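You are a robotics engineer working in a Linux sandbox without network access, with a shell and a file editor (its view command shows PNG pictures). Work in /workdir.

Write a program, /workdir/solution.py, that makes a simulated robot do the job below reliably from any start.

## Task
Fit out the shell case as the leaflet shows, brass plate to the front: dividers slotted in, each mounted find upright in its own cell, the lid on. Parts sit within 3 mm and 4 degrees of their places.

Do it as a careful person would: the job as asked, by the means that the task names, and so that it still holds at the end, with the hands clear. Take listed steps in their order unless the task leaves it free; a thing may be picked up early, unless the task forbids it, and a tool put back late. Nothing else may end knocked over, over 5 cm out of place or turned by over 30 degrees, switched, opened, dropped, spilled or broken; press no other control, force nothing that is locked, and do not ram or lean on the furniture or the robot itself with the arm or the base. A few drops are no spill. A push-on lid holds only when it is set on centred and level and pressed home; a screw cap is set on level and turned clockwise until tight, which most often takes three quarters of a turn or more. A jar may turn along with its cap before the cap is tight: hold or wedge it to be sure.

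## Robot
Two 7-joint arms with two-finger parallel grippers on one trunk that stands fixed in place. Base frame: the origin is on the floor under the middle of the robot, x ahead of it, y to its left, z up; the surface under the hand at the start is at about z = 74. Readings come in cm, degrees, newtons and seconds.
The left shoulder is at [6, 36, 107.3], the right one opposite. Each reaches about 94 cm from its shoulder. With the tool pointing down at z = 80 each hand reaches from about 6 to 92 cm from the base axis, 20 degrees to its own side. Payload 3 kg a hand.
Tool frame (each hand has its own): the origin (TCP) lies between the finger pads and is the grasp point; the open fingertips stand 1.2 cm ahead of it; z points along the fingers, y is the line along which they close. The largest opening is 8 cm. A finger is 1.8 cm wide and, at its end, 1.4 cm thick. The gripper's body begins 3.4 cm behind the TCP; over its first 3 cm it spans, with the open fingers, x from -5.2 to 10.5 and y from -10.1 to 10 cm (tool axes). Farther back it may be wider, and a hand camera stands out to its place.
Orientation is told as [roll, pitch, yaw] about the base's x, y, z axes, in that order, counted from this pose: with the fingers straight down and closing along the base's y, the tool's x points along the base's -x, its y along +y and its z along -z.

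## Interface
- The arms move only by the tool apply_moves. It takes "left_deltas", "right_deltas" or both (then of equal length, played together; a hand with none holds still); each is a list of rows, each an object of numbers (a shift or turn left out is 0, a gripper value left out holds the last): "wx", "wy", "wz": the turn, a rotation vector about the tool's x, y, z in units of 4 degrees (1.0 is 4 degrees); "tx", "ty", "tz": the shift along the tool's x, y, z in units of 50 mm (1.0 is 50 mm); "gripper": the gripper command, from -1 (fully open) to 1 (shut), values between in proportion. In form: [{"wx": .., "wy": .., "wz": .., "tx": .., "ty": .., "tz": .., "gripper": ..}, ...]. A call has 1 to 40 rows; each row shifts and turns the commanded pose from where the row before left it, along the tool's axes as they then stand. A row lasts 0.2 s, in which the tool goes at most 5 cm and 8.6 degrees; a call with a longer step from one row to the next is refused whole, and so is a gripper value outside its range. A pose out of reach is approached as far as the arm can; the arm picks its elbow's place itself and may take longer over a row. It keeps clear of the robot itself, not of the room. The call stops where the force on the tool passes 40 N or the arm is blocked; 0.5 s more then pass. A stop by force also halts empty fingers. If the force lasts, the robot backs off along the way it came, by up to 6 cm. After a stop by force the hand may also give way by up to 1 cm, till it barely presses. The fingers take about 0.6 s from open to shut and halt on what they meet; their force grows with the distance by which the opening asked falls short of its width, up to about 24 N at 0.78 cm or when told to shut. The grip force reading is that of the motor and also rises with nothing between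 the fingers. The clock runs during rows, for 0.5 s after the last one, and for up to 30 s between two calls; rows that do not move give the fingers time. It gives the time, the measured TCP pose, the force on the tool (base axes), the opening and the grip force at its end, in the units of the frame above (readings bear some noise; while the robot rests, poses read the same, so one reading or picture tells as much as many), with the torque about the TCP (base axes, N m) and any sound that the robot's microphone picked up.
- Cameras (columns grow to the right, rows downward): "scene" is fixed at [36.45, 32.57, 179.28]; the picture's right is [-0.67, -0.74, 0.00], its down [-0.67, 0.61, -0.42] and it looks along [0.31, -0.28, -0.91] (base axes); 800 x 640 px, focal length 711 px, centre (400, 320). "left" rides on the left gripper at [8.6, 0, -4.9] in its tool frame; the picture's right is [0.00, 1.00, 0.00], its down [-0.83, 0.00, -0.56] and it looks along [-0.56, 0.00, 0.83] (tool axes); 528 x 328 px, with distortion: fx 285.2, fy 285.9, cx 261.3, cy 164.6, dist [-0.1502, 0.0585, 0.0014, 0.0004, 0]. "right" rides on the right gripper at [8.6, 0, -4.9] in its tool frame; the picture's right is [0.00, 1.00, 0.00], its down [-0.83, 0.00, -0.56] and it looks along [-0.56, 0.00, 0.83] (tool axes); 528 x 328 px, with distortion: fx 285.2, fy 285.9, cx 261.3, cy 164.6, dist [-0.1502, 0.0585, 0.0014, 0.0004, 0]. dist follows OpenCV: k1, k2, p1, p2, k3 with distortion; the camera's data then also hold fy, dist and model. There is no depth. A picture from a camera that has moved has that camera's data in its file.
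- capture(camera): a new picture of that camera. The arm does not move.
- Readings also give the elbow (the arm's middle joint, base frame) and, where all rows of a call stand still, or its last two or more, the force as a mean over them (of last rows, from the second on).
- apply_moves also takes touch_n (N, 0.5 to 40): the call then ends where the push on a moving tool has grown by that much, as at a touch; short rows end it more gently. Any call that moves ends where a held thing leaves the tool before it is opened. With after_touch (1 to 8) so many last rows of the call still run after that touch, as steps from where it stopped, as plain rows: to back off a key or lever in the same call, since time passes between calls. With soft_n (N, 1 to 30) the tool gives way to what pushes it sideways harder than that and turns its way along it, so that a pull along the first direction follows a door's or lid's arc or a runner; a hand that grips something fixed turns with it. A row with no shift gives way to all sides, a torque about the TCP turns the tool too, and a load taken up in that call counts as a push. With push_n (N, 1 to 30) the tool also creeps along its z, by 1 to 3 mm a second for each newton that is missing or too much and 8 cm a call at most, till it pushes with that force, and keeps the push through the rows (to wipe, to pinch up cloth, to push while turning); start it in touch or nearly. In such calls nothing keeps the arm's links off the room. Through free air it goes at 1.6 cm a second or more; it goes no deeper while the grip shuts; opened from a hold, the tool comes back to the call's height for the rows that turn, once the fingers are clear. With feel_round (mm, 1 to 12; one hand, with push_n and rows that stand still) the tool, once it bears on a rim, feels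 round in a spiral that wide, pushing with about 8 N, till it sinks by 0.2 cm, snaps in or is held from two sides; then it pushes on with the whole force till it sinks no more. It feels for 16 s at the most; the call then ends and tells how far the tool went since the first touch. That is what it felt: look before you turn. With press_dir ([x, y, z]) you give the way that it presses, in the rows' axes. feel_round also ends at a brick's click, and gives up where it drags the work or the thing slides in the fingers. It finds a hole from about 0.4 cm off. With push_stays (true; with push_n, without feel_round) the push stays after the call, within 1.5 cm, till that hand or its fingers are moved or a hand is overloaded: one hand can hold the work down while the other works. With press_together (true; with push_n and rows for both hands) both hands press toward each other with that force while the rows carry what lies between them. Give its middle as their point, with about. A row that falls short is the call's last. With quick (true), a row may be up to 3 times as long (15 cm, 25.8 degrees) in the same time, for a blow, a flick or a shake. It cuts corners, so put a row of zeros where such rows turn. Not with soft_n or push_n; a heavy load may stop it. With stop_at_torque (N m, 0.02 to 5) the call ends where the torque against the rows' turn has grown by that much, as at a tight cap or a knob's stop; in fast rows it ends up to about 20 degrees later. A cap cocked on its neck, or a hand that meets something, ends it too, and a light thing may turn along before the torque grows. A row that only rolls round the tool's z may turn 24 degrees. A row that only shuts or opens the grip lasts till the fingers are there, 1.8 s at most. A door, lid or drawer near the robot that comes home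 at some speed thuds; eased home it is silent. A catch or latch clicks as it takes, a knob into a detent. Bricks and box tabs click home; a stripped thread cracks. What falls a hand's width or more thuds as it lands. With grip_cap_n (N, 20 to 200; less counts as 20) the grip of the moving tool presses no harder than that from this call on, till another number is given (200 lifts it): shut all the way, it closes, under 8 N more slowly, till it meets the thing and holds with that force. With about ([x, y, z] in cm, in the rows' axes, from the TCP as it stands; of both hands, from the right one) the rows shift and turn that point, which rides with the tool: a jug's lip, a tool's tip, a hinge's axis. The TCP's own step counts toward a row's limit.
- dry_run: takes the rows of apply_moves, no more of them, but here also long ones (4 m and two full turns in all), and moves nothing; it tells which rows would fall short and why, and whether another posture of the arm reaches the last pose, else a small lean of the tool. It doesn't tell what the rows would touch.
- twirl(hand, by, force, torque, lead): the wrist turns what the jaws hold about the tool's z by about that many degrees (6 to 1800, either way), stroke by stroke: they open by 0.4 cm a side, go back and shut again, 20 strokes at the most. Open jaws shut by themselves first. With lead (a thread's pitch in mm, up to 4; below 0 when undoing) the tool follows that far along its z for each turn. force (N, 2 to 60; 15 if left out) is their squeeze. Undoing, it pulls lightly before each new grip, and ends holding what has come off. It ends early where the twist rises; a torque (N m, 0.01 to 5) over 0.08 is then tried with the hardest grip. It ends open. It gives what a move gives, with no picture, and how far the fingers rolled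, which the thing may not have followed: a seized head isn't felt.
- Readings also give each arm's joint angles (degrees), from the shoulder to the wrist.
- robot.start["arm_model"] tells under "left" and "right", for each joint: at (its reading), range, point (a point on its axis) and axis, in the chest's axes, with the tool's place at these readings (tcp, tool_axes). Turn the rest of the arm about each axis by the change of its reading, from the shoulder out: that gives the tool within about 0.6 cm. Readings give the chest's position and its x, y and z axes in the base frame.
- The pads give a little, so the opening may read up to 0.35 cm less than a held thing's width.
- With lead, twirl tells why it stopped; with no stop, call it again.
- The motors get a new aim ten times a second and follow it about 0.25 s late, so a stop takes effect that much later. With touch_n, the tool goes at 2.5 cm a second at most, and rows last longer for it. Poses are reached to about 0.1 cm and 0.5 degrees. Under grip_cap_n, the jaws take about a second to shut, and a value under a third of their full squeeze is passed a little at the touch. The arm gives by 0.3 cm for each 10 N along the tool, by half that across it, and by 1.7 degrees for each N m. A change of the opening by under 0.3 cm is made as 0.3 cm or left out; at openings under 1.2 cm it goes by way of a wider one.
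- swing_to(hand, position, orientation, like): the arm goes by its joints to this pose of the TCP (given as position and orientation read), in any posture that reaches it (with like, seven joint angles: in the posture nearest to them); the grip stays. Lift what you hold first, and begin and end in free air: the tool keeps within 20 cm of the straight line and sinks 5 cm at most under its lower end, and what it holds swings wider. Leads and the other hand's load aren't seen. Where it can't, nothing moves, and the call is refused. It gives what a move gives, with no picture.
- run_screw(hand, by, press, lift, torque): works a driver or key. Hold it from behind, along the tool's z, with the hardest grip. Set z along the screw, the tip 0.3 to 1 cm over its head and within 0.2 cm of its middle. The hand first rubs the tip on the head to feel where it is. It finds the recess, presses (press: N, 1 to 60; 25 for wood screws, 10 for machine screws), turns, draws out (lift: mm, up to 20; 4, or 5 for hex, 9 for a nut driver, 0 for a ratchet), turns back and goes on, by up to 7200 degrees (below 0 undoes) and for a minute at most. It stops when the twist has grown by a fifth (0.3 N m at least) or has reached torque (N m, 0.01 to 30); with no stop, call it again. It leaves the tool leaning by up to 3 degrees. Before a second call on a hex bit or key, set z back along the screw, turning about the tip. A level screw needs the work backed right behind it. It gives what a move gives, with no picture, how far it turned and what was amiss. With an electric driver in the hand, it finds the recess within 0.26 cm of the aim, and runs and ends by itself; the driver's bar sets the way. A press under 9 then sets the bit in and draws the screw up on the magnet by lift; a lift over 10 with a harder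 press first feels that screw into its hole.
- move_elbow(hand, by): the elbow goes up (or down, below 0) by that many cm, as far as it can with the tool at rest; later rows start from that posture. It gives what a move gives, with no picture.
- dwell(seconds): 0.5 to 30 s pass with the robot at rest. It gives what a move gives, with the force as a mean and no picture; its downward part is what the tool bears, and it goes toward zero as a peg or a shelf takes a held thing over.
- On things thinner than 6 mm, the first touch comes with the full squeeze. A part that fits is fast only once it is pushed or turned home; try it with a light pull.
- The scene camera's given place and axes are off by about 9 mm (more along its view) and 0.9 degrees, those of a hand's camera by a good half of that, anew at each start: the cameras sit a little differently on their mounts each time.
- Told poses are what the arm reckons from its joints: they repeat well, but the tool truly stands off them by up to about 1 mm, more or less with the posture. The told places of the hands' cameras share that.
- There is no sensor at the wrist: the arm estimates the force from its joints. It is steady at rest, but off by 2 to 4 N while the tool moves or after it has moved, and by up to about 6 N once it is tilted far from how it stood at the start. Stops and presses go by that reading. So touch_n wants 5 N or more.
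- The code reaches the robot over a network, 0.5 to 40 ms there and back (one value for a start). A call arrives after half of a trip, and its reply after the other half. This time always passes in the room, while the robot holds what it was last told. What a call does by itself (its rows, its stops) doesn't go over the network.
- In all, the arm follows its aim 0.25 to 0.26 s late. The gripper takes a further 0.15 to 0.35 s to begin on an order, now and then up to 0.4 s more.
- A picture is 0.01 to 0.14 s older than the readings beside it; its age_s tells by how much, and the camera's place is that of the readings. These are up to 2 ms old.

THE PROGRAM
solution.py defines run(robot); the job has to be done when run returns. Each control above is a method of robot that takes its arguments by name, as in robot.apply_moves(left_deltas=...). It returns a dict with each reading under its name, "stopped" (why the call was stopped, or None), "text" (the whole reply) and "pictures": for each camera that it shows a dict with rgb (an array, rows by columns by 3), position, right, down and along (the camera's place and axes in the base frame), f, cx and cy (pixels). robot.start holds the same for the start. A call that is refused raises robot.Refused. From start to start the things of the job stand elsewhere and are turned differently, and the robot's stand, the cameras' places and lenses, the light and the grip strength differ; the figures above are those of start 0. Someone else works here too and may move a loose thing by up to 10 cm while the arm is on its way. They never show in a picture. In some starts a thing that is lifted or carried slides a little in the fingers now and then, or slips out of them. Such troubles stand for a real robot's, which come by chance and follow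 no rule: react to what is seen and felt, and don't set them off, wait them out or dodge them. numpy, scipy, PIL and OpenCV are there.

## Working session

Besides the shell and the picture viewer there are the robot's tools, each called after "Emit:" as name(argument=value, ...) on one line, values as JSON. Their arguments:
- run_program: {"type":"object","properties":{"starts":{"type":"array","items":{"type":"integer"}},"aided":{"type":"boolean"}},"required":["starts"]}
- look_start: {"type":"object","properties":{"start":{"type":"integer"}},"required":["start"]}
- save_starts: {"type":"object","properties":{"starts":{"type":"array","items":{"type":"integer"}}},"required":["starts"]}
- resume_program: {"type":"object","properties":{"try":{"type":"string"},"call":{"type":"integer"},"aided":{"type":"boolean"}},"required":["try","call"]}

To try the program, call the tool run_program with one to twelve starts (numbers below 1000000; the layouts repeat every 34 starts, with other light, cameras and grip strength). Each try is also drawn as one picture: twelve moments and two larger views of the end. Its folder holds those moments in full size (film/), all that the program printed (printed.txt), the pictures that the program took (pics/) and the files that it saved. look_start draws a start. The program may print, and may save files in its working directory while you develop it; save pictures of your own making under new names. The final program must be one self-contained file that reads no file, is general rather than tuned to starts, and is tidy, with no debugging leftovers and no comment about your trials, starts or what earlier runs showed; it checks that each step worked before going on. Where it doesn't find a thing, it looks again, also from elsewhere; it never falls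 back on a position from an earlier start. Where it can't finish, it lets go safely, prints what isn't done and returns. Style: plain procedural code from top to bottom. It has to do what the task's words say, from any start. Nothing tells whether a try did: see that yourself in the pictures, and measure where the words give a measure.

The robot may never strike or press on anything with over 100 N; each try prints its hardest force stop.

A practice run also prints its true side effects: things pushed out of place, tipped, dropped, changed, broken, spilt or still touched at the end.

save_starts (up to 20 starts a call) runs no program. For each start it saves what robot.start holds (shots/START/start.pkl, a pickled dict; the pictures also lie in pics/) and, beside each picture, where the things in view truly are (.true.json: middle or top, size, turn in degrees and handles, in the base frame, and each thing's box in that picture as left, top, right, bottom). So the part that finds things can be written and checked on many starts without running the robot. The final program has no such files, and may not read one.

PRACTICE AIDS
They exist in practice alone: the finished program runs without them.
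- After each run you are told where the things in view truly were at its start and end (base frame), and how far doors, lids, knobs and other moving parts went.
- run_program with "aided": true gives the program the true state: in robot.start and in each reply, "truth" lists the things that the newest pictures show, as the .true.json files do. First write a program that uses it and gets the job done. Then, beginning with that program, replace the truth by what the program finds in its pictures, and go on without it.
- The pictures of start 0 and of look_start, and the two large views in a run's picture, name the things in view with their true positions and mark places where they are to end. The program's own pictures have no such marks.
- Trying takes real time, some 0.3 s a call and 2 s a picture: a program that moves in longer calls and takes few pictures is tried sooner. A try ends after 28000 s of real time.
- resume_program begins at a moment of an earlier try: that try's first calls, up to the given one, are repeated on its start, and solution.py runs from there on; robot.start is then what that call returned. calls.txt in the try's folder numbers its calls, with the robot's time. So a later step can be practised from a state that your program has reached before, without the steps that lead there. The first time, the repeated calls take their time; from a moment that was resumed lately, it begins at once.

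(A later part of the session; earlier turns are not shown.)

```bash
cd /workdir && cat src/j_lid.py src/k_main.py src/g_looks.py
```

```text
# ---------------------------------------------------------------- the lid

def lid_seat(turn=0):
    return world["case"] @ flat_pose((0, 0, CASE_HEIGHT - LID_LIP), turn)


def ways_onto_case(pose):
    """Hands, grips and turns that take the lid to the case, the best first; the camera looks from a corner."""
    ways = []
    for hand, yaw, turn in product(SIDE, (48, -48, 132, -132), (0, 180)):
        hold = tool_pose(UP * KNOB_GRIP, yaw)
        pick, place = pose @ hold, lid_seat(turn) @ hold
        if min(spare_reach(hand, pick), spare_reach(hand, place)) > 0.7:
            yaws = [tool_angles(hand, each)[1] for each in (pick, place)]
            ways.append((abs(yaws[0] - yaws[1]) + abs(yaws[1]) / 5, hand, hold, turn))
    return sorted(ways, key=lambda way: way[0])


def take_lid(hand, pose, hold):
    """Grips the lid's knob and lifts it; tells whether it is in the hand."""
    set_gap(hand, 4)
    travel(hand, pose @ pose_of(UP * 4.5) @ hold)
    view = look(hand)
    seen, share, _ = fit_outline([view], pose, lid_outline, (0.1, 0.1, 0.5, 0.3, 0.3, 0.05), (12, 6, 3, 2))
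    print("   hover", view["n"], ps(inverse(pose) @ seen), round(share, 2), _); pt("glazed")
    if share < 0.5 or apart(seen, pose)[0] > 0.7:
        return False
    if move(hand, seen @ pose_of(UP * 2.5) @ hold, seen @ hold, step=0.5, touch_n=TOUCH):
        settle(hand, seen @ hold)
        gap = set_gap(hand, 0); st(hand, "gripped")
        if 1.4 < gap < 2.1:
            rise(hand, LID_CARRY, step=0.5)
            return True
        set_gap(hand, 4)
    rise(hand, CLEAR)
    return False


def lid_in_hand(view, hold):
    """The pose of the held lid, which may have slid down in the fingers."""
    fits = [fit_outline([view], view["tool"] @ inverse(shifted(hold, UP * slid)), lid_outline,
                        (1, 1, 2, 0.3, 0.3, 0.3), (24, 12, 6, 3, 2)) for slid in (0, -0.5, -1, 0.5, 1, 1.5)]
    held, share, _ = max(fits, key=lambda fit: fit[1])
    print("   held", view["n"], ps(hold @ inverse(view["tool"]) @ held), round(share, 2), _); pt("glazed")
    return held


def line_up_lid(hand, turn, hold):
    """Holds the lid just over the case and measures both through its glass; gives the tool's pose on it."""
    for _ in range(3):
        travel(hand, at_height(lid_seat(turn) @ hold, LID_CARRY), LID_CARRY, step=2)
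        hold = inverse(lid_in_hand(look(hand), hold)) @ tool_now(hand)
        move(hand, shifted(lid_seat(turn), UP * (LID_LIP + 0.7)) @ hold, step=0.4, touch_n=TOUCH)
        view = look(hand)
        held = lid_in_hand(view, hold)
        hold, view["screens"] = inverse(held) @ view["tool"], frame_boxes(held, LID_FRAME, LID_TOP)
        if check_case(view, grid_outline):
            break
        see_case(OTHER[hand])
    return hold


def lower_lid(hand, turn, hold):
    """Presses the held lid down into the case; tells whether it went home."""
    seat = lid_seat(turn) @ hold
    above = shifted(seat, UP * (LID_LIP + 0.2))
    move(hand, above, step=0.3, touch_n=TOUCH)
    settle(hand, above, 0.035)
    ok = creep(hand, shifted(seat, -0.3 * UP), 0.2)
    st(hand, "lid down %s %s" % (ok, ps(inverse(lid_seat(turn)) @ tool_now(hand) @ inverse(hold))))
    return (tool_now(hand) - seat)[2, 3] < 0.2


def put_lid_on():
    for _ in range(5):
        side = nearer_hand(world["lid"][:3, 3])
        world["lid"] = seek("the lid", side, world["lid"][:3, 3], lid_in, 28)
        off = inverse(lid_seat()) @ world["lid"]; print("lid at", ps(off))
        if np.all(np.abs(off[:3, 3]) < (0.5, 0.5, 0.2)) and tilt_of(off) < 0.7 and abs(wrapped(yaw_of(off), 180)) < 2:
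            world["shut"] = True
            return
        ways = ways_onto_case(world["lid"])
        if not ways:
            raise Trouble("the lid is out of reach")
        _, hand, hold, turn = ways[0]
        try:
            if take_lid(hand, world["lid"], hold):
                for _ in range(3):
                    hold = line_up_lid(hand, turn, hold)
                    if lower_lid(hand, turn, hold):
                        break
                set_gap(hand, 4)
                rise(hand, CLEAR + 2)
                world["lid"] = lid_seat()
        except Slipped:
            world["lid"] = at_height(tool_now(hand) @ inverse(hold), TABLE)
    raise Trouble("the lid is not on")


# ---------------------------------------------------------------- the job

def look_round():
    """Finds the case, the boards, the lid and the finds, and calibrates both hand cameras."""
    for hand in SIDE:
        park(hand)
    frames = spot_frames(look("scene"))
    world["case"] = frames.get("case", flat_pose((*WORK_MIDDLE, TABLE)))
    world["lid"] = frames.get("lid")
    match_arms({hand: calibrate(hand) for hand in SIDE})
    for hand in SIDE:
        survey(hand)
    if len(world["stock"]) < len(DIVIDER_LENGTH):
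        raise Trouble("the dividers are not where their boards are")
    if world["lid"] is None:
        world["lid"] = seek("the lid", "left", beside_case("left"), lid_in)


def draw_work_near():
    distance = min(world["case"][0, 3] - CASE_WORKS_AT, MOST_PULL)
    if distance > 1:
        slide_case(-distance)
    for kind in DIVIDER_LENGTH:
        draw_board_near(kind)


def put_case_back():
    if world["drawn"]["case"] > MAY_STAY + 0.3:
        slide_case(world["drawn"]["case"] - MAY_STAY + 0.2)


def put_work_back():
    put_case_back()
    for hand in [*SIDE] * 3:
        if world["drawn"][hand] > MAY_STAY / 2:
            slide_board(hand, world["drawn"][hand])


def check_finds():
    for name in FINDS:
        if not true_up_find(nearer_hand(cell_pose(name)[:3, 3]), name):
            world["placed"].remove(name)
            place_find(name)


def do_job():
    look_round(); mark("looked")
    tidy_finds(); mark("tidied")
    draw_work_near(); mark("drawn")
    for slot in SLOTS:
        slot_divider(slot)
    mark("slotted")
    place_finds(); mark("placed")
    put_case_back()
    check_finds(); mark("checked")
    put_lid_on(); mark("shut")


def let_go():
    """Sets down whatever a hand still holds, and clears both hands away."""
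    hand = world["holding"]
    if hand is not None:
        move(hand, at_height(world["aim"][hand], TABLE + FINGERTIP), step=0.3, touch_n=TOUCH)
        set_gap(hand, min(reading(hand, "finger_gap") + 0.6, MAX_GAP))
    for hand in SIDE:
        rise(hand, CLEAR + 4)
    for hand in SIDE:
        park(hand)


def undone():
    return ([f"a {slot[0]} divider" for slot in SLOTS if slot not in world["slotted"]]
            + [f"the {name}" for name in FINDS if name not in world["placed"]] + ["the lid"] * (not world["shut"]))


def run(robot):
    cameras = ("scene", *SIDE)
    world.update(robot=robot, reply=robot.start, holding=None, boards={}, stock={}, finds={},
                 taken={kind: 0 for kind in DIVIDER_LENGTH}, loose={kind: [] for kind in DIVIDER_LENGTH},
                 slotted=[], placed=[], shut=False, drawn={"case": 0.0, "left": 0.0, "right": 0.0},
                 mount={camera: np.zeros(6) for camera in cameras}, skew={camera: np.eye(4) for camera in cameras},
                 gains={camera: np.ones(3, np.float32) for camera in cameras})
    world["aim"] = {hand: tool_now(hand) for hand in SIDE}
    for stage in (do_job, put_work_back):
        try:
            stage()
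        except (Trouble, robot.Refused) as trouble:
            print(f"Stopped: {trouble}. Not fitted: {', '.join(undone()) or 'nothing'}.")
        let_go()

# ---------------------------------------------------------------- looking for things

def look_from(hand, pose):
    """A view from a pose, with empty fingers opened out of its way."""
    travel(hand, pose)
    if world["holding"] != hand and reading(hand, "finger_gap") < MAX_GAP - 0.3:
        set_gap(hand, MAX_GAP)
    return look(hand)


def look_from_afar(hand, point, distance, yaw=0.0, lean=12.0):
    """A view of a point, from as far over it as the arm reaches."""
    pose = looking_at(point, distance, yaw, lean)
    back = unit((SHOULDER[hand] - pose[:3, 3]) * (1, 1, 0))
    for _ in range(60):
        if spare_reach(hand, pose) > 1.5:
            break
        pose = shifted(pose, 0.7 * back)
    return look_from(hand, pose)


def look_from_above(hand, point):
    """A close view straight down on a point."""
    poses = [tool_pose((*point[:2], TABLE + 15), yaw, 22) @ pose_of(-CAMERA_PLACE) for yaw in range(-180, 180, 15)]
    yaw = tool_angles(hand, world["aim"][hand])[1]
    return look_from(hand, min(poses, key=lambda pose: abs(tool_angles(hand, pose)[1] - yaw)
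                               + 1000 * max(0, 2 - spare_reach(hand, pose))))


def table_places(point):
    """Places from which all of the work area is seen, the nearest to a point first."""
    return sorted((np.array([x, y, TABLE]) for x in (60, 80) for y in (-48, -24, -1, 24, 48)),
                  key=lambda place: np.linalg.norm(place - point))


def seek(what, hand, point, spot, distance=34.0):
    """Looks at a point, then round it, then all over the table, till spot(view) finds something."""
    near = [(hand, point + offset) for offset in ((0, 0, 0), (-6, 7, 0), (4, -7, 0))]
    for camera, place in near + [(nearer_hand(place), place) for place in table_places(point)]:
        found = spot(look_from_afar(camera, place, distance))
        if found is not None:
            return found
    raise Trouble(f"{what} is nowhere to be seen")


def case_in(view, otherwise=None):
    """The case's pose, if the view shows it well."""
    outline = shut_case_outline if world["shut"] else case_outline
    view["screens"] = seated_dividers()
    fits = [fit_outline([view], world["case"], outline, ON_TABLE, (20, 12, 6, 3, 2))]
    if fits[0][1] < 0.7:
        fits += [fit_outline([view], rough, outline, ON_TABLE, (20, 12, 6, 3, 2))
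                 for what, rough in spot_frames(view).items() if what == "case" or world["shut"]]
    pose, share, doubt = max(fits, key=lambda fit: fit[1])
    return pose if share > 0.5 and doubt.max() < 0.15 else otherwise


def see_case(hand):
    world["case"] = seek("the case", hand, world["case"][:3, 3] + (-1, 0, 2), case_in, 28)


def check_case(view, outline=case_outline):
    """Brings the case's pose up to date from a close view; tells whether it is about where it was."""
    view["screens"] = view.get("screens", []) + seated_dividers()
    pose, share, _ = fit_outline([view], world["case"], outline, (0, 0, 0.2, 0.1, 0.1, 0), (10, 5, 3, 2))
    print("   check_case", view["n"], ps(inverse(world["case"]) @ pose), round(share, 2))
    if share < 0.5 or apart(pose, world["case"])[0] > 0.4:
        return False
    world["case"] = pose
    return True


def lid_resting(pose):
    """How the lid lies at this place, on whatever of the case and the boards is under it."""
    local = plane_points(np.eye(4), CASE_HALF, 0.5).reshape(-1, 3)
    points = carried(pose, local)
    supports = [(world["case"], CASE_HALF, CASE_HEIGHT - LID_LIP / 2)] + [(board, BOARD_HALF, BOARD_THICK) for board in world["boards"].values()]
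    heights = np.max([(beyond_edge(support, half, points) < 0) * top for support, half, top in supports], 0)
    *slope, height = linprog((0, 0, 1), -(local + UP), -heights, bounds=(None, None)).x
    return nudged(at_height(pose, TABLE + height), (*np.degrees(np.arctan((slope[1], -slope[0]))), 0, 0, 0, 0))


def lid_in(view, otherwise=None):
    """The lid's pose, if the view shows it well."""
    rough = spot_frames(view).get("lid")
    if rough is None:
        return otherwise
    fits = []
    for turn in (0, 90):
        for guess in (rough @ flat_pose(UP * BOARD_THICK, turn), lid_resting(rough @ flat_pose((0, 0, 0), turn))):
            free = 0.1 * tilt_of(guess)
            guess = fit_outline([view], guess, lid_outline, np.add(ON_TABLE, (free, free, 0, 0, 0, free / 5)), (20, 12, 6))[0]
            fits.append(fit_outline([view], guess, lid_outline, (0.7 + free, 0.7 + free, 1, 1, 1, 0.3), (6, 3, 2)))
    pose, share, doubt = max(fits, key=lambda fit: fit[1])
    return pose if share > 0.55 and doubt[3:].max() < 0.15 else otherwise


def slot_pose(slot):
    _, place, yaw = slot
    return world["case"] @ flat_pose((*place, CASE_FLOOR), yaw)


def divider_box(kind, pose):
    return (nudged(pose, (0, 0, 0, 0, 0, DIVIDER_HEIGHT / 2)),
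            np.array([DIVIDER_THICK, DIVIDER_LENGTH[kind], DIVIDER_HEIGHT]) / 2)


def seated_dividers():
    return [divider_box(slot[0], slot_pose(slot)) for slot in world["slotted"]]


def calibrate(hand):
    """Finds how the hand's camera truly sits and how it tints colours, from views of the empty case."""
    turn = -SIDE[hand] * 90
    for _ in range(3):
        rough = seek("the case", hand, world["case"][:3, 3], lambda view: spot_frames(view).get("case"))
        views = [look_from_afar(hand, rough[:3, 3] + (x, y, 2), distance, yaw, lean) for x, y, distance, yaw, lean in
                 ((-3, 0, 25, 0, 12), (1, 0, 21, 0, -18), (-5, 0, 16, turn / 3, 0),
                  (0, -turn / 30, 25, turn, 10), (0, 0, 21, turn * 1.4, -15))]
        spread = (0.6, 0.6, 0.6, 0.5, 0.5, 0.5)
        case = fit_outline(views[:1], rough, case_outline, ON_TABLE, (30, 20, 12, 6))[0]
        case = fit_outline(views, case, case_outline, ON_TABLE, (14, 8, 4), spread)[0]
        world["case"], share, _ = fit_outline(views, case, empty_case_outline, ON_TABLE, (2, 1.5), spread)
        print("calibrate", hand, round(share, 2), world["mount"][hand], ps(world["case"]))
        if share > 0.75:
            colours, seen = top_view(views[0], plane_points(shifted(world["case"], UP * CASE_FLOOR), (6, 7), 0.3))
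            gains = FELT / np.median(colours[seen], 0)
            world["gains"][hand] = np.float32(gains / gains.mean())
            return world["case"]
        world["mount"][hand] = np.zeros(6)
    raise Trouble("the case cannot be made out")


def match_arms(cases):
    """Makes both arms reckon alike, from where each of them has seen the case."""
    if np.less(apart(*cases.values()), (0.8, 1.2)).all():
        world["case"] = flat_pose(np.mean([case[:3, 3] for case in cases.values()], 0),
                                  np.mean([yaw_of(case) for case in cases.values()]))
        for hand, case in cases.items():
            world["skew"][hand] = world["case"] @ inverse(case)
            world["aim"][hand] = world["skew"][hand] @ world["aim"][hand]


def beside_case(hand):
    """The middle of the stretch of table on the hand's side of the case."""
    return world["case"][:3, 3] + (0, SIDE[hand] * (CASE_HALF[1] + BOARD_HALF[1] + 4), 0)


def note_finds(view):
    """Notes the loose finds that a view shows, and gives them."""
    seen = {name: pose for name, pose in spot_finds(view).items() if name not in world["placed"]}
    world["finds"].update(seen)
    return seen


def survey(hand):
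    """Notes the board on the hand's side of the case, and the loose finds that show round it."""
    def board_in(view):
        note_finds(view)
        world["lid"] = lid_in(view, world["lid"])
        known = [world["boards"][hand]] if hand in world["boards"] else []
        guesses = [nudged(pose, (0, 0, 0, -back, 0, 0)) for pose in known for back in range(4)]
        for kind in DIVIDER_LENGTH:
            pair = [pose for pose in spot_dividers(view, kind) if SIDE[hand] * (pose - world["case"])[1, 3] > 0]
            if len(pair) == 2 and world["stock"].setdefault(kind, hand) == hand and not world["taken"][kind]:
                guesses = [at_height(nudged(pair[0], (0, 0, 0, -HOLDERS_AHEAD[0], 0, 0)), TABLE)]
        fits = [fit_outline([view], guess, board_outline, (0, 0, 0.3, 0.3, 0.3, 0), (8, 4, 2)) for guess in guesses]
        pose, share, _ = max(fits, key=lambda fit: fit[1], default=(None, 0, None))
        if fits: print("   board", view["n"], ps(guesses[0]), ps(pose), [float(round(fit[1], 2)) for fit in fits])
        return pose if share > 0.3 else None

    middle = world["boards"][hand][:3, 3] if hand in world["boards"] else beside_case(hand)
    world["boards"][hand] = seek(f"the {hand} board", hand, middle + (-4, 0, 0), board_in, 40)


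def hand_points(gap):
    """Points on the outside of the fingers, the gripper's body and its camera, in tool axes."""
    finger = [(x, side * (gap / 2 + y), z) for side in (-1, 1) for x in (-0.9, 0, 0.9)
              for y, z in ((0, 1.2), (0.7, 1.2), (1.4, 1.2), (1.4, -0.6), (1.95, -1.5), (2.5, -2.4))]
    body = [(x, y, -3.4) for x in (-2, 2) for y in range(-10, 11, 2)]
    return np.array(finger + body + [(x, y, -4.6) for x in (-5.2, 7.2, 9, 11) for y in (-2.2, 0, 2.2)])


def frame_boxes(pose, width, height):
    """The four bars of a frame of the case's size, as boxes."""
    return [(pose @ pose_of(outward * (CASE_HALF[k] - width / 2) + UP * height / 2),
             np.abs(outward) * width / 2 + along * CASE_HALF[1 - k] + UP * height / 2) for k, outward, along in walls()]


def holder_rows(kind):
    return [world["boards"][world["stock"][kind]] @ pose_of((ahead, 0, BOARD_THICK)) for ahead in HOLDERS_AHEAD]


def standing_dividers(but):
    """Boxes round the dividers in the case and in their holders, but for the next one of the kind named."""
    return seated_dividers() + [divider_box(kind, row) for kind in world["stock"]
                                for row in holder_rows(kind)[world["taken"][kind] + (kind == but):]]


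def obstacles(but=None):
    """Boxes round what stands on the table, but for the finds and the next divider of the kind named."""
    boxes = frame_boxes(world["case"], CASE_HALF[0] - CASE_INSIDE[0], CASE_HEIGHT) + standing_dividers(but)
    boxes += [(world["case"], (*CASE_HALF, CASE_FLOOR)), (world["lid"], (*CASE_HALF, LID_TOP)), (world["lid"], (0.9, 0.9, KNOB_TOP))]
    return boxes + [(row @ pose_of((0, side * HOLDERS_ASIDE, HOLDER_HALF[2])), HOLDER_HALF)
                    for kind in world["stock"] for row in holder_rows(kind) for side in (-1, 1)]


def grey_things():
    """Boxes round what has a divider's grey and a known place."""
    return standing_dividers(None) + [(cell_pose(name) @ pose_of((LABEL_AHEAD, 0, 0)), (*LABEL_HALF, 0)) for name in FINDS]


def room_round(tool, gap, but=None):
    """How far the open hand at this pose stays from the table's things, but for the one it takes."""
    points = carried(tool, hand_points(gap))
    bodies = [(np.linalg.norm((points - pose[:3, 3])[:, :2], axis=1) - 2.05, TABLE + 3.4)
              for name, pose in world["finds"].items() if name != but]
    bodies += [(beyond_edge(pose, half[:2], points), pose[2, 3] + half[2]) for pose, half in obstacles(but)]
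    over_boards = min(np.maximum(beyond_edge(board, BOARD_HALF, points), points[:, 2] - TABLE - BOARD_THICK).min()
                      for board in world["boards"].values())
    if over_boards < 0.1 or points[:, 2].min() < TABLE + 0.1:
        return -1.0
    return min(np.maximum(level, points[:, 2] - top).min() for level, top in bodies)


# ---------------------------------------------------------------- sliding things

def shove(hand, face, shift, gap=7.0):
    """Slides a thing along the x or y axis of a pose on its face, where the fingertips bear; tells how far."""
    way = face[:3, :3] @ unit(np.array(shift, float))
    back = 0.8 + (FINGER_HALF if shift[0] else gap / 2 + FINGER_THICK)
    for lean in np.arange(0, -25, -1.0):
        start = shifted(face @ tool_pose((0, 0, 0), 0, lean) @ pose_of((0, 0, -FINGERTIP)), -back * way)
        end = shifted(start, (np.linalg.norm(shift) + 0.8) * way)
        if min(spare_reach(hand, pose) for pose in (start, end)) > 0.7:
            break
    set_gap(hand, gap)
    gone = 0.0
    if travel(hand, at_height(start, CLEAR - 2)) and move(hand, shifted(start, UP), step=0.5, touch_n=TOUCH):
        if not creep(hand, start, step=0.5):
            move(hand, shifted(world["aim"][hand], 0.1 * UP))
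    if apart(tool_now(hand), start)[0] < 0.5:
        move(hand, shifted(world["aim"][hand], (end - start)[:3, 3]), step=SLIDE_STEP, touch_n=25)
        st(hand, "shoved")
        gone = max((tool_now(hand) - start)[:3, 3] @ way - 0.8, 0)
        move(hand, shifted(world["aim"][hand], -0.8 * way), step=0.4)
    rise(hand, CLEAR)
    return gone


def slide_case(distance):
    """Slides the case by its front wall: away from the robot, or toward it below 0."""
    hand = nearer_hand(world["case"][:3, 3])
    wall = CASE_HALF[0] if distance > 0 else CASE_INSIDE[0]
    for _ in range(3):
        see_case(hand)
        before = world["case"]
        face = nudged(before, (0, 0, 0, -wall, 0, CASE_HEIGHT - 1.5 - (distance > 0)))
        world["case"] = nudged(before, (0, 0, 0, np.sign(distance) * shove(hand, face, (distance, 0, 0)), 0, 0))
        see_case(hand)
        gone = (world["case"] - before)[0, 3]
        world["drawn"]["case"] -= gone
        print("case slid", ps(world["case"]), world["drawn"])
        if abs(distance) - abs(gone) < 0.5:
            return
        distance -= gone


def slide_board(hand, distance):
    """Pulls a board nearer by its front divider, or pushes it back by its front edge."""
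    survey(hand)
    before = world["boards"][hand]
    if distance < 0:
        gone = -shove(hand, before @ pose_of((HOLDERS_AHEAD[0] + DIVIDER_THICK / 2, 0, BOARD_THICK + 1.3)), (distance, 0, 0), 5.0)
    else:
        gone = shove(hand, before @ pose_of((-BOARD_HALF[0], 0, 0.35)), (distance, 0, 0))
    world["boards"][hand] = nudged(before, (0, 0, 0, gone, 0, 0))
    survey(hand)
    world["drawn"][hand] += before[0, 3] - world["boards"][hand][0, 3]
    print("board slid", hand, ps(before), ps(world["boards"][hand]), world["drawn"])
```

```bash
cd /workdir && cat src/d_vision.py src/e_parts.py src/dbg.py
```

```text
# ---------------------------------------------------------------- cameras

def tints(colours):
    """Shares of red, green and blue."""
    return (colours + 4) / (colours.sum(-1, keepdims=True) + 12)


def warmth(colours):
    return tints(colours) @ np.float32([1, 0, -1])


def view_of(picture, camera, tool=None, gap=MAX_GAP):
    axes = np.array([picture["right"], picture["down"], picture["along"]], float).T
    told = world["skew"][camera] @ pose_of(picture["position"], Rotation.from_matrix(axes).as_matrix())
    return {"camera": camera, "told": told, "pose": nudged(told, world["mount"][camera]),
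            "image": picture["rgb"].astype(np.float32) * world["gains"][camera],
            "focal": np.array([picture["f"], picture.get("fy", picture["f"])], float),
            "centre": np.array([picture["cx"], picture["cy"]], float),
            "dist": np.array(picture.get("dist", np.zeros(5)), float), "tool": tool, "gap": gap}


def look(camera):
    picture = world["robot"].capture(camera=camera)["pictures"][camera]
    if camera == "scene":
        return view_of(picture, camera)
    return view_of(picture, camera, tool_now(camera), reading(camera, "finger_gap"))


def project(view, points, camera_pose=None):
    """Pixels of points; those behind or far beside the camera land outside the picture."""
    local = carried(inverse(view["pose"] if camera_pose is None else camera_pose), points)
    depth = np.maximum(local[..., 2], 0.01)
    x, y = np.clip(local[..., 0] / depth, -1.5, 1.5), np.clip(local[..., 1] / depth, -1.5, 1.5)
    k1, k2, p1, p2, k3 = view["dist"]
    r2 = x * x + y * y
    radial = 1 + r2 * (k1 + r2 * (k2 + r2 * k3))
    bent = np.stack([x * radial + 2 * p1 * x * y + p2 * (r2 + 2 * x * x),
                     y * radial + p1 * (r2 + 2 * y * y) + 2 * p2 * x * y], -1)
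    return bent * view["focal"] + view["centre"]


def sample(image, pixels):
    """The image's values at an array of pixels, rows by columns by 2."""
    if not pixels.size:
        return np.zeros(pixels.shape[:2] + image.shape[2:], np.float32)
    return cv2.remap(image, pixels.astype(np.float32), None, cv2.INTER_LINEAR, borderMode=cv2.BORDER_REPLICATE)


def open_pixels(view):
    """Mask of the pixels that the hand's own fingers do not cover."""
    if "open" not in view:
        mask = np.ones(view["image"].shape[:2], np.uint8)
        if view["tool"] is not None:
            for side in (-1, 1):
                for low, high in (((-0.1, 1.55, 1.35), (-0.1, 1.55, -0.7)), ((-0.1, 1.55, -0.6), (0.6, 2.8, -3.0))):
                    corners = [(x, side * (view["gap"] / 2 + y), z)
                               for x in (-1.1, 1.1) for inner, outer, z in (low, high) for y in (inner, outer)]
                    pixels = project(view, carried(view["tool"], corners))
                    cv2.fillConvexPoly(mask, cv2.convexHull(pixels.astype(np.int32)), 0)
        mask[:3], mask[-3:], mask[:, :3], mask[:, -3:] = 0, 0, 0, 0
        view["open"] = cv2.erode(mask, np.ones((5, 5), np.uint8)).astype(np.float32)
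    return view["open"]


def in_sight(view, pixels):
    return sample(open_pixels(view), pixels.reshape(-1, 1, 2) if pixels.ndim == 2 else pixels).reshape(pixels.shape[:-1]) > 0.9


def plane_points(pose, half, grain):
    """A grid on the pose's xy plane: rows follow its y, columns its x."""
    xs, ys = (np.arange(-round(h / grain), round(h / grain) + 1) * grain for h in half)
    x, y = np.meshgrid(xs, ys)
    return carried(pose, np.stack([x, y, 0 * x], -1))


def top_view(view, points):
    """The colours at a grid of points, and which of them are in sight."""
    pixels = project(view, points)
    return sample(view["image"], pixels), in_sight(view, pixels)


def looking_at(target, distance, yaw=0.0, lean=0.0):
    """The tool pose whose camera has the target in the middle of its picture."""
    pose = tool_pose(target, yaw, lean)
    return pose @ pose_of(-CAMERA_PLACE - distance * CAMERA_AXIS)


# ---------------------------------------------------------------- fitting outlines

def edge(points, along, outward, colour):
    """Outline samples: point, direction, outward direction, and the colour that rises outward."""
    points = np.atleast_2d(points)
    return np.hstack([points] + [np.broadcast_to(v, (len(points), np.shape(v)[-1])) for v in (along, outward, colour)])


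def straight_edge(middle, along, half, outward, colour, spacing=0.4):
    steps = np.linspace(-half, half, max(2, int(2 * half / spacing) + 1))
    return edge(np.asarray(middle, float) + np.outer(steps, along), along, outward, colour)


def hidden(points, eye, boxes):
    """Which points lie behind one of the boxes, each a pose of its middle and half sizes."""
    behind = np.zeros(len(points), bool)
    for pose, half in boxes:
        start, end = carried(inverse(pose), eye), carried(inverse(pose), points)
        with np.errstate(divide="ignore", invalid="ignore"):
            low, high = ((side * (np.array(half) - 0.03) - start) / (end - start) for side in (-1, 1))
        enter, leave = np.minimum(low, high).max(1), np.maximum(low, high).min(1)
        behind |= (enter < leave) & (enter < 1) & (leave > 0)
    return behind


def find_edges(view, pose, outline, width):
    """Seeks each outline sample in the picture, across its edge and within width pixels."""
    edges = outline(carried(inverse(pose), view["pose"][:3, 3]))
    edges = edges[~hidden(carried(pose, edges[:, :3]), view["pose"][:3, 3], view.get("screens", []))]
    points = edges[:, :3]
    pixels, ahead, outside = (project(view, carried(pose, points + 0.02 * v)) for v in (0, edges[:, 3:6], edges[:, 6:9]))
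    along = unit(ahead - pixels)
    normals = along[:, ::-1] * (-1, 1)
    normals *= np.where(((outside - pixels) * normals).sum(1) < 0, -1, 1)[:, None]
    keep = in_sight(view, pixels)
    edges, pixels, along, normals = edges[keep], pixels[keep], along[keep], normals[keep]
    if not keep.any():
        return {"points": points[:0], "pixels": pixels, "normals": normals, "found": keep[:0]}
    steps = np.arange(-width - 2, width + 2.01, 0.25)
    line = pixels[:, None] + steps[:, None] * normals[:, None]
    colours = sum(sample(view["image"], line + k * along[:, None]) for k in (-1.5, -0.5, 0.5, 1.5)) / 4
    slopes = 4 * ndimage.gaussian_filter1d(np.dstack([colours, 400 * warmth(colours)]), 3, axis=1, order=1)
    weights = edges[:, None, 9:]
    rise = np.where(weights.any(-1), (slopes * weights).sum(-1), 0.6 * np.linalg.norm(slopes, axis=-1)) * in_sight(view, line)
    peak = (rise[:, 8:-8] >= rise[:, 7:-9]) & (rise[:, 8:-8] > rise[:, 9:-7])
    best = (rise[:, 8:-8] * peak * (1 - 0.5 * (steps[8:-8] / width) ** 2)).argmax(1) + 8
    rows = np.arange(len(best))
    before, top, after = (rise[rows, best + k] for k in (-1, 0, 1))
    offset = steps[best] + 0.125 * np.clip((before - after) / np.minimum(before - 2 * top + after, -1e-6), -2, 2)
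    return {"points": edges[:, :3], "pixels": pixels + offset[:, None] * normals, "normals": normals,
            "found": (top > 2.5) & peak[rows, best - 8]}


def fit_outline(views, pose, outline, spread, widths=(12, 6, 3, 2), mount_spread=None, slack=0.0):
    """Moves a part's pose till its outline lies on the pictures' edges.

    spread tells how far each of the six freedoms may be off. With mount_spread the camera's
    place on its hand is fitted too. Gives the pose, the share of the outline in sight that was
    matched, and how uncertain each freedom remains.
    """
    camera = views[0]["camera"]
    spread = np.r_[spread, np.zeros(6) if mount_spread is None else mount_spread]
    free = np.flatnonzero(spread)
    values = np.zeros(12)

    def misses(values):
        moved = nudged(pose, values[:6])
        return np.concatenate([
            ((project(view, carried(moved, seen["points"]), nudged(view["told"], mount + values[6:]))
              - seen["pixels"]) * seen["normals"]).sum(1) for view, seen in zip(views, sought)])

    mount = world["mount"][camera]
    for width in widths:
        for view in views:
            view["pose"] = nudged(view["told"], mount + values[6:])
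        sought = [find_edges(view, nudged(pose, values[:6]), outline, width) for view in views]
        found = np.concatenate([seen["found"] for seen in sought])
        if found.sum() < 8:
            return pose, 0.0, spread[:6]
        miss = misses(values)
        slopes = np.stack([(misses(values + 0.01 * np.eye(12)[k]) - miss) / 0.01 for k in free], 1)
        change = np.zeros(len(free))
        for scale in np.geomspace(width, max(0.5, width / 6), 8):
            weight = found / (1 + ((miss + slopes @ change) / scale) ** 2) ** 2
            normal = slopes.T @ (weight[:, None] * slopes) + np.diag(spread[free] ** -2)
            change = -np.linalg.solve(normal, slopes.T @ (weight * miss) + values[free] / spread[free] ** 2)
        values[free] += change
    world["mount"][camera] = mount + values[6:]
    doubt = np.zeros(12)
    doubt[free] = np.sqrt(np.diag(np.linalg.inv(normal)))
    return nudged(pose, values[:6]), np.mean(found & (np.abs(misses(values)) < max(1.2, slack))), doubt[:6]


# ---------------------------------------------------------------- the parts' outlines

# Weights of red, green, blue and warmth that rise across an edge.
LESS_TEAL = (1.0, 0.0, -1.0, 0.0)
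MORE_TEAL = (-1.0, 0.0, 1.0, 0.0)
WARMER = (0.0, 0.0, 0.0, 1.0)
GREENER = (-0.5, 1.0, -0.5, 0.0)
LESS_BLUE = (0.0, 0.0, -1.0, 0.0)
BRIGHTER = (0.4, 0.4, 0.2, 0.0)
DARKER = (-0.3, -0.5, -0.3, 0.0)
ANY_CHANGE = (0.0, 0.0, 0.0, 0.0)
ON_TABLE = (0, 0, 3, 2, 2, 0)


def walls():
    """For each wall of an upright box: its axis, its outward direction and its direction."""
    return [(k, side * np.eye(3)[k], np.eye(3)[1 - k]) for k in (0, 1) for side in (-1, 1)]


def box_outline(eye, half, bottom, top, colour, spacing=0.4):
    """The silhouette of an upright box as seen from the eye."""
    edges = []
    for k, outward, along in walls():
        facing = eye @ outward > half[k]
        edges.append(straight_edge(outward * half[k] + UP * (bottom if facing else top), along,
                                   max(half[1 - k] - 0.4, 0.4 * half[1 - k]), outward, colour, spacing))
        for side in (-1, 1):
            if facing and side * eye @ along < half[1 - k]:
                corner = outward * half[k] + side * along * half[1 - k] + UP * (top + bottom) / 2
                edges.append(straight_edge(corner, UP, 0.35 * (top - bottom), side * along, colour, 0.3))
    return np.vstack(edges)


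def slab_outline(eye, half):
    """The silhouette of a bright box round the origin, from whichever side it is seen."""
    edges = []
    for k, first, second in product(range(3), (-1, 1), (-1, 1)):
        along, one, other = np.roll(np.eye(3), -k, 0) * np.array([[1], [first], [second]])
        if (eye @ one > half @ np.abs(one)) != (eye @ other > half @ np.abs(other)):
            edges.append(straight_edge((one + other) * half, along, half[k] - 0.12, one + other, DARKER, 0.3))
    return np.vstack(edges)


def sighted_at(points, eye, height):
    """Where the lines from the eye to the points pass a height."""
    return points + (eye - points) * ((height - points[:, 2]) / (eye[2] - points[:, 2]))[:, None]


def inside_case(edges, eye):
    """Those edges that the eye sees through the case's opening."""
    at_rim = sighted_at(edges[:, :3], eye, CASE_HEIGHT)
    return edges[(edges[:, 2] >= CASE_HEIGHT) | (np.abs(at_rim[:, :2]) < np.array(CASE_INSIDE) - 0.15).all(1)]


def case_outline(eye):
    """The case's silhouette, and the border of what shows of its floor between the slots."""
    inner = []
    for k, outward, along in walls():
        base = outward * CASE_INSIDE[k] + UP * (CASE_HEIGHT if eye @ outward > CASE_INSIDE[k] else CASE_FLOOR + 0.02)
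        inner += [straight_edge(base + along * cell * CELL_PITCH[1 - k], along, CELL_PITCH[1 - k] / 2 - 0.7, -outward, LESS_TEAL)
                  for cell in (-1, 0, 1)]
    return np.vstack([box_outline(eye, CASE_HALF, 0, CASE_HEIGHT, LESS_TEAL), inside_case(np.vstack(inner), eye)])


def empty_case_outline(eye):
    """The case with the labels on its floor."""
    labels = [straight_edge(np.array([row * CELL_PITCH[0] + LABEL_AHEAD, column * CELL_PITCH[1], CASE_FLOOR])
                            + outward * LABEL_HALF[k], along, LABEL_HALF[1 - k] - 0.25, outward, LESS_BLUE, 0.7)
              for k, outward, along in walls() for row in (-1, 0, 1) for column in (-1, 0, 1)]
    return np.vstack([case_outline(eye), inside_case(np.vstack(labels), eye)])


def grid_outline(eye):
    """The edges of the tops of the four dividers in the case."""
    return np.vstack([straight_edge(outward * (CELL_PITCH[k] + side * DIVIDER_THICK) / 2 + UP * (CASE_FLOOR + DIVIDER_HEIGHT),
                                    along, CASE_INSIDE[1 - k] - 1, side * outward, DARKER)
                      for k, outward, along in walls() for side in (-1, 1)])


def lid_outline(eye, bottom=LID_LIP, top=LID_TOP):
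    inside = np.array(CASE_HALF) - LID_FRAME
    inner = [straight_edge(outward * inside[k] + UP * top, along, inside[1 - k] - 0.5, -outward,
                           LESS_TEAL if eye @ outward > inside[k] else DARKER) for k, outward, along in walls()]
    return np.vstack([box_outline(eye, CASE_HALF, bottom, top, LESS_TEAL), *inner])


def shut_case_outline(eye):
    return lid_outline(eye, 0, CASE_HEIGHT - LID_LIP + LID_TOP)


def board_outline(eye):
    return box_outline(eye, BOARD_HALF, 0, BOARD_THICK, WARMER, 0.8)


def divider_outline(kind):
    return lambda eye: box_outline(eye, (DIVIDER_THICK / 2, DIVIDER_LENGTH[kind] / 2), 0, DIVIDER_HEIGHT, WARMER, 0.3)


def end_outline(kind, colour):
    """A divider's -y end and the top edges that lead to it, as seen from straight above."""
    across, along, _ = np.eye(3)
    end = -DIVIDER_LENGTH[kind] / 2
    edges = [straight_edge((0, end, 0), across, 0.12, -along, colour, 0.015)]
    edges += [straight_edge((side * DIVIDER_THICK / 2, end + 3, DIVIDER_HEIGHT), along, 2.8, side * across, colour, 0.12)
              for side in (-1, 1)]
    return lambda eye: np.vstack(edges)


def mount_outline(eye):
    """The silhouette of a find's dark mount."""
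    angles = np.radians(np.arange(0, 360, 7.5))
    outward = np.stack([np.cos(angles), np.sin(angles), 0 * angles], 1)
    facing = outward @ eye - MOUNT_RADIUS
    rim = (MOUNT_RADIUS - 0.02) * outward + np.where(facing > 0, 0, MOUNT_HEIGHT)[:, None] * UP
    return edge(rim, np.cross(UP, outward), outward, BRIGHTER)


def round_outline(name):
    """What shows of a find however it is turned: its mount, or the scallop that hides the mount."""
    if "scallop" not in name:
        return mount_outline
    outward = unit(mount_outline(UP)[:, :3] * (1, 1, 0))
    return lambda eye: edge(1.8 * outward + RIM_HEIGHT * UP, np.cross(UP, outward), outward, GREENER)


def shell_corners(name):
    """The corners of a shell's rim, anticlockwise."""
    kind = name.split()[-1]
    corners = np.array(SHELL_RIM[kind if kind in HINGE else name])
    if kind in HINGE:
        corners = np.vstack([corners[:-1], corners[:0:-1] * (1, -1)])
    if name in FIVEFOLD:
        corners = np.vstack([corners @ turned(UP * 72 * k)[:2, :2].T for k in range(5)])
    return np.c_[corners, np.full(len(corners), RIM_HEIGHT)]


def beyond_rim(name, places):
    """How far places, given as x + iy, lie outside a shell's rim, counted from its middle."""
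    corners = shell_corners(name) @ (1, 1j, 0)
    rim = np.linspace(corners, np.roll(corners, -1), 8, endpoint=False).ravel()
    return np.abs(places) - np.interp(np.angle(places), np.angle(rim), np.abs(rim), period=2 * np.pi)


def shell_outline(name):
    corners = shell_corners(name)
    colour = GREENER if "scallop" in name else DARKER
    rim = [straight_edge((a + b) / 2, unit(b - a), 0.35 * np.linalg.norm(b - a), np.cross(unit(b - a), UP), colour, 0.1)
           for a, b in zip(corners, np.roll(corners, -1, 0))]
    return lambda eye: np.vstack(rim)


def find_outline(name):
    """A find as seen from above: the shell's rim, and the mount where it shows beyond that."""
    corners, rim = shell_corners(name)[:, :2].astype(np.float32), shell_outline(name)

    def outline(eye):
        mount = mount_outline(eye)
        level = sighted_at(mount[:, :3], eye, RIM_HEIGHT)
        inside = [cv2.pointPolygonTest(corners, (x, y), True) for x, y, _ in level.tolist()]
        return np.vstack([rim(eye), mount[np.array(inside) < -0.12]])
    return outline


def ring_colours(view, pose, height, radii):
    """The colours on rings round a find's middle at every half degree, and their places as x + iy."""
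    places = np.outer(radii, np.exp(1j * np.radians(np.arange(0, 360, 0.5))))
    points = np.stack([places.real, places.imag, np.full(places.shape, height)], -1)
    return top_view(view, carried(pose, points))[0], places


def shell_turn(view, name, pose):
    """By about how much a find is turned against the given pose, from a view from above."""
    kind = name.split()[-1]
    if kind in HINGE:
        radii = np.arange(0.5, 1.35, 0.025)
        colours, places = ring_colours(view, pose, 1.7, radii)
        shade = ndimage.gaussian_filter(np.log(colours.sum(-1) + 1), (1, 3), mode=("nearest", "wrap"))
        slope = np.gradient(shade, radii, axis=0) + 1j * np.gradient(shade, np.radians(0.5), axis=1) / radii[:, None]
        seen = -slope ** 2 / (np.abs(slope) ** 2 + np.median(np.abs(slope)) ** 2)
        ribs = (places - HINGE[kind]) / places
        expected = (ribs / np.abs(ribs)) ** 2 * (np.abs(places - HINGE[kind]) > 0.7)
    elif name == "white sand dollar":
        colours, places = ring_colours(view, pose, 1.8, np.arange(0.4, 1.0, 0.025))
        seen = ndimage.grey_closing(colours.sum(-1), (1, 31), mode="wrap") - colours.sum(-1)
        expected = np.cos(5 * (np.angle(places) - np.radians(PETAL_ANGLE)))
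    else:
        colours, places = ring_colours(view, pose, RIM_HEIGHT, np.arange(0.3, 1.8, 0.025))
        low, high = np.percentile(colours.max(-1), (12, 88))
        seen = np.clip(4 * (colours.max(-1) - low) / (high - low) - 0.8, 0, 1)
        expected = beyond_rim(name, places) < 0
    match = np.fft.ifft(np.fft.fft(seen) * np.fft.fft(expected).conj()).real.sum(0)
    return wrapped(0.5 * match.argmax(), 72 if name in FIVEFOLD else 360)


def fit_find(view, name, pose, outline):
    """A find's pose from a view from above, and the share of its outline that was matched."""
    for widths in ((5, 3), (3, 2, 1.5)):
        pose = nudged(pose, (0, 0, shell_turn(view, name, pose), 0, 0, 0))
        pose, share, _ = fit_outline([view], pose, outline, (0, 0, 4 * ("dollar" not in name), 1, 1, 0.05), widths)
    return pose, share


# ---- development shim
import pickle as _pk, base64 as _b64, zlib as _zl
_n = [0]; _calls = [0]
class _Counter:
    def __init__(self, robot): self._r = robot
    def __getattr__(self, k):
        f = getattr(self._r, k)
        if not callable(f) or isinstance(f, type): return f
        def g(*a, **kw):
            _calls[0] += 1
            return f(*a, **kw)
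        return g
def _keep(): return {k: x for k, x in world.items() if k not in ("robot", "reply")}
def look(camera):
    r = world["robot"].capture(camera=camera)
    picture = r["pictures"][camera]
    v = view_of(picture, camera) if camera == "scene" else view_of(picture, camera, tool_now(camera), reading(camera, "finger_gap"))
    _n[0] += 1
    v["n"] = _n[0]
    world["truth"] = r.get("truth")
    _pk.dump(dict(picture=picture, camera=camera, tool=v["tool"], gap=v["gap"], world=_keep(), time=world["reply"]["time"], call=_calls[0]), open("v%03d.pkl" % _n[0], "wb"))
    return v
def mark(tag):
    print("MARK", tag, "call", _calls[0], "t=%.0f" % world["reply"]["time"])
    _pk.dump(dict(world=_keep(), call=_calls[0]), open("m_%s.pkl" % tag.replace(" ", "_"), "wb"))
np.set_printoptions(precision=2, suppress=True, linewidth=160)
def ps(T):
    t, y = tilt_and_yaw(T)
    return "[%.2f %.2f %.2f | y %.2f t %.2f %.2f]" % (*T[:3, 3], y, t[0], t[1])
def st(h, tag=""):
    print("  ", tag, h, "t=%.0f" % world["reply"]["time"], ps(tool_now(h) @ pose_of((0, 0, 0), TOOL_DOWN)), "F", reading(h, "wrist_force"), "gap", reading(h, "finger_gap"), reading(h, "grasp_force"), (world["reply"]["stopped"] or "")[:60], [v for k, v in world["reply"].items() if "sound" in k or "heard" in k] or "")
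def truths(name, src=None):
    return [t for t in (src or world.get("truth") or []) if name in t["name"]]
def pt(name):
    for t in truths(name): print("      T", t["name"], t["centre"], wrapped(t["yaw"] + 90), t["tilt"])
def begin(robot, state=None):
    world.update(robot=_Counter(robot), reply=robot.start, mount={c: np.zeros(6) for c in ("left", "right", "scene")}, gains={c: np.ones(3, np.float32) for c in ("left", "right", "scene")}, skew={c: np.eye(4) for c in ("left", "right", "scene")},
                 boards={}, finds={}, holding=None, shut=False, stock={"long":"left","short":"right"}, lid=flat_pose((0,0,0)), placed=[], slotted=[], taken={"long":0,"short":0}, loose={"long":[],"short":[]}, drawn={"case": 0, "left": 0, "right": 0}, tag="")
    world["aim"] = {h: tool_now(h) for h in SIDE}
    if state:
        d = _pk.loads(_zl.decompress(_b64.b64decode(state))); world.update(d["world"]); _calls[0] = d["call"]
_send = send
def send(hand, rows, **options):
    stopped = _send(hand, rows, **options)
    r = world["reply"]
    snd = [str(v) for k, v in r.items() if ("sound" in k or "heard" in k) and v]
    snd += [l[:120] for l in r["text"].splitlines() if any(w in l.lower() for w in ("thud", "sound", "microph", "heard"))]
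    if (stopped and "changed by as much" not in stopped) or snd:
        print("EVENT call", _calls[0], "t=%.0f" % r["time"], hand, ps(tool_now(hand) @ pose_of((0, 0, 0), TOOL_DOWN)), "gap", reading(hand, "finger_gap"), (stopped or "")[:150], snd)
    return stopped
_run = run
_slips = [0]
def dbg_slip(hand):
    at = tool_now(hand)[:3, 3]
    world["robot"].dwell(seconds=1); v = look("scene")
    T = sorted(world.get("truth") or [], key=lambda t: np.hypot(*(np.array(t["centre"]) - at)[:2]))
    T = [t for t in T if "board" not in t["name"] and "shell case" not in t["name"]]
    _slips[0] += 1
    print("EVENT slip", _slips[0], "view", v["n"], at, "; ".join("%s %s y%d t%d" % (t["name"].replace("mounted ", ""), t["centre"], wrapped(t["yaw"] + 90), t["tilt"]) for t in T[:2]))
    mark("slip%d" % _slips[0])
_inject = dict(rng=None, left=0, at=None, held=0.0, p=0.0, span=(0, 20))
_send2 = send
def send(hand, rows, **options):
    """practice only: lets the held part go at a random moment"""
    J = _inject
    if J["rng"] is None or world["holding"] != hand or "gripper" in rows[0]:
        if world["holding"] is None: J["at"] = None
        return _send2(hand, rows, **options)
    if J["at"] is None:
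        J["at"] = J["rng"].integers(*J["span"]) if J["left"] > 0 and J["rng"].random() < J["p"] else 10 ** 6
    if J["at"] >= len(rows):
        J["at"] -= len(rows)
        return _send2(hand, rows, **options)
    k = J["at"]; J["left"] -= 1; J["at"] = None
    gap = reading(hand, "finger_gap") + 0.45
    rows = [dict(r) for r in rows[:k + 4]]
    rows[k]["gripper"] = float(1 - 2 * gap / MAX_GAP)
    world["reply"] = world["robot"].apply_moves(**{f"{hand}_deltas": rows + [{"tx": 0.0}] * 4})
    world["reply"] = world["robot"].apply_moves(**{f"{hand}_deltas": [{"gripper": 1.0}] * 3})
    print("EVENT injected", hand, ps(tool_now(hand) @ pose_of((0, 0, 0), TOOL_DOWN)), "gap", reading(hand, "finger_gap"))
    if reading(hand, "finger_gap") > 0.15: J["at"] = 10 ** 6
    return "injected"
```

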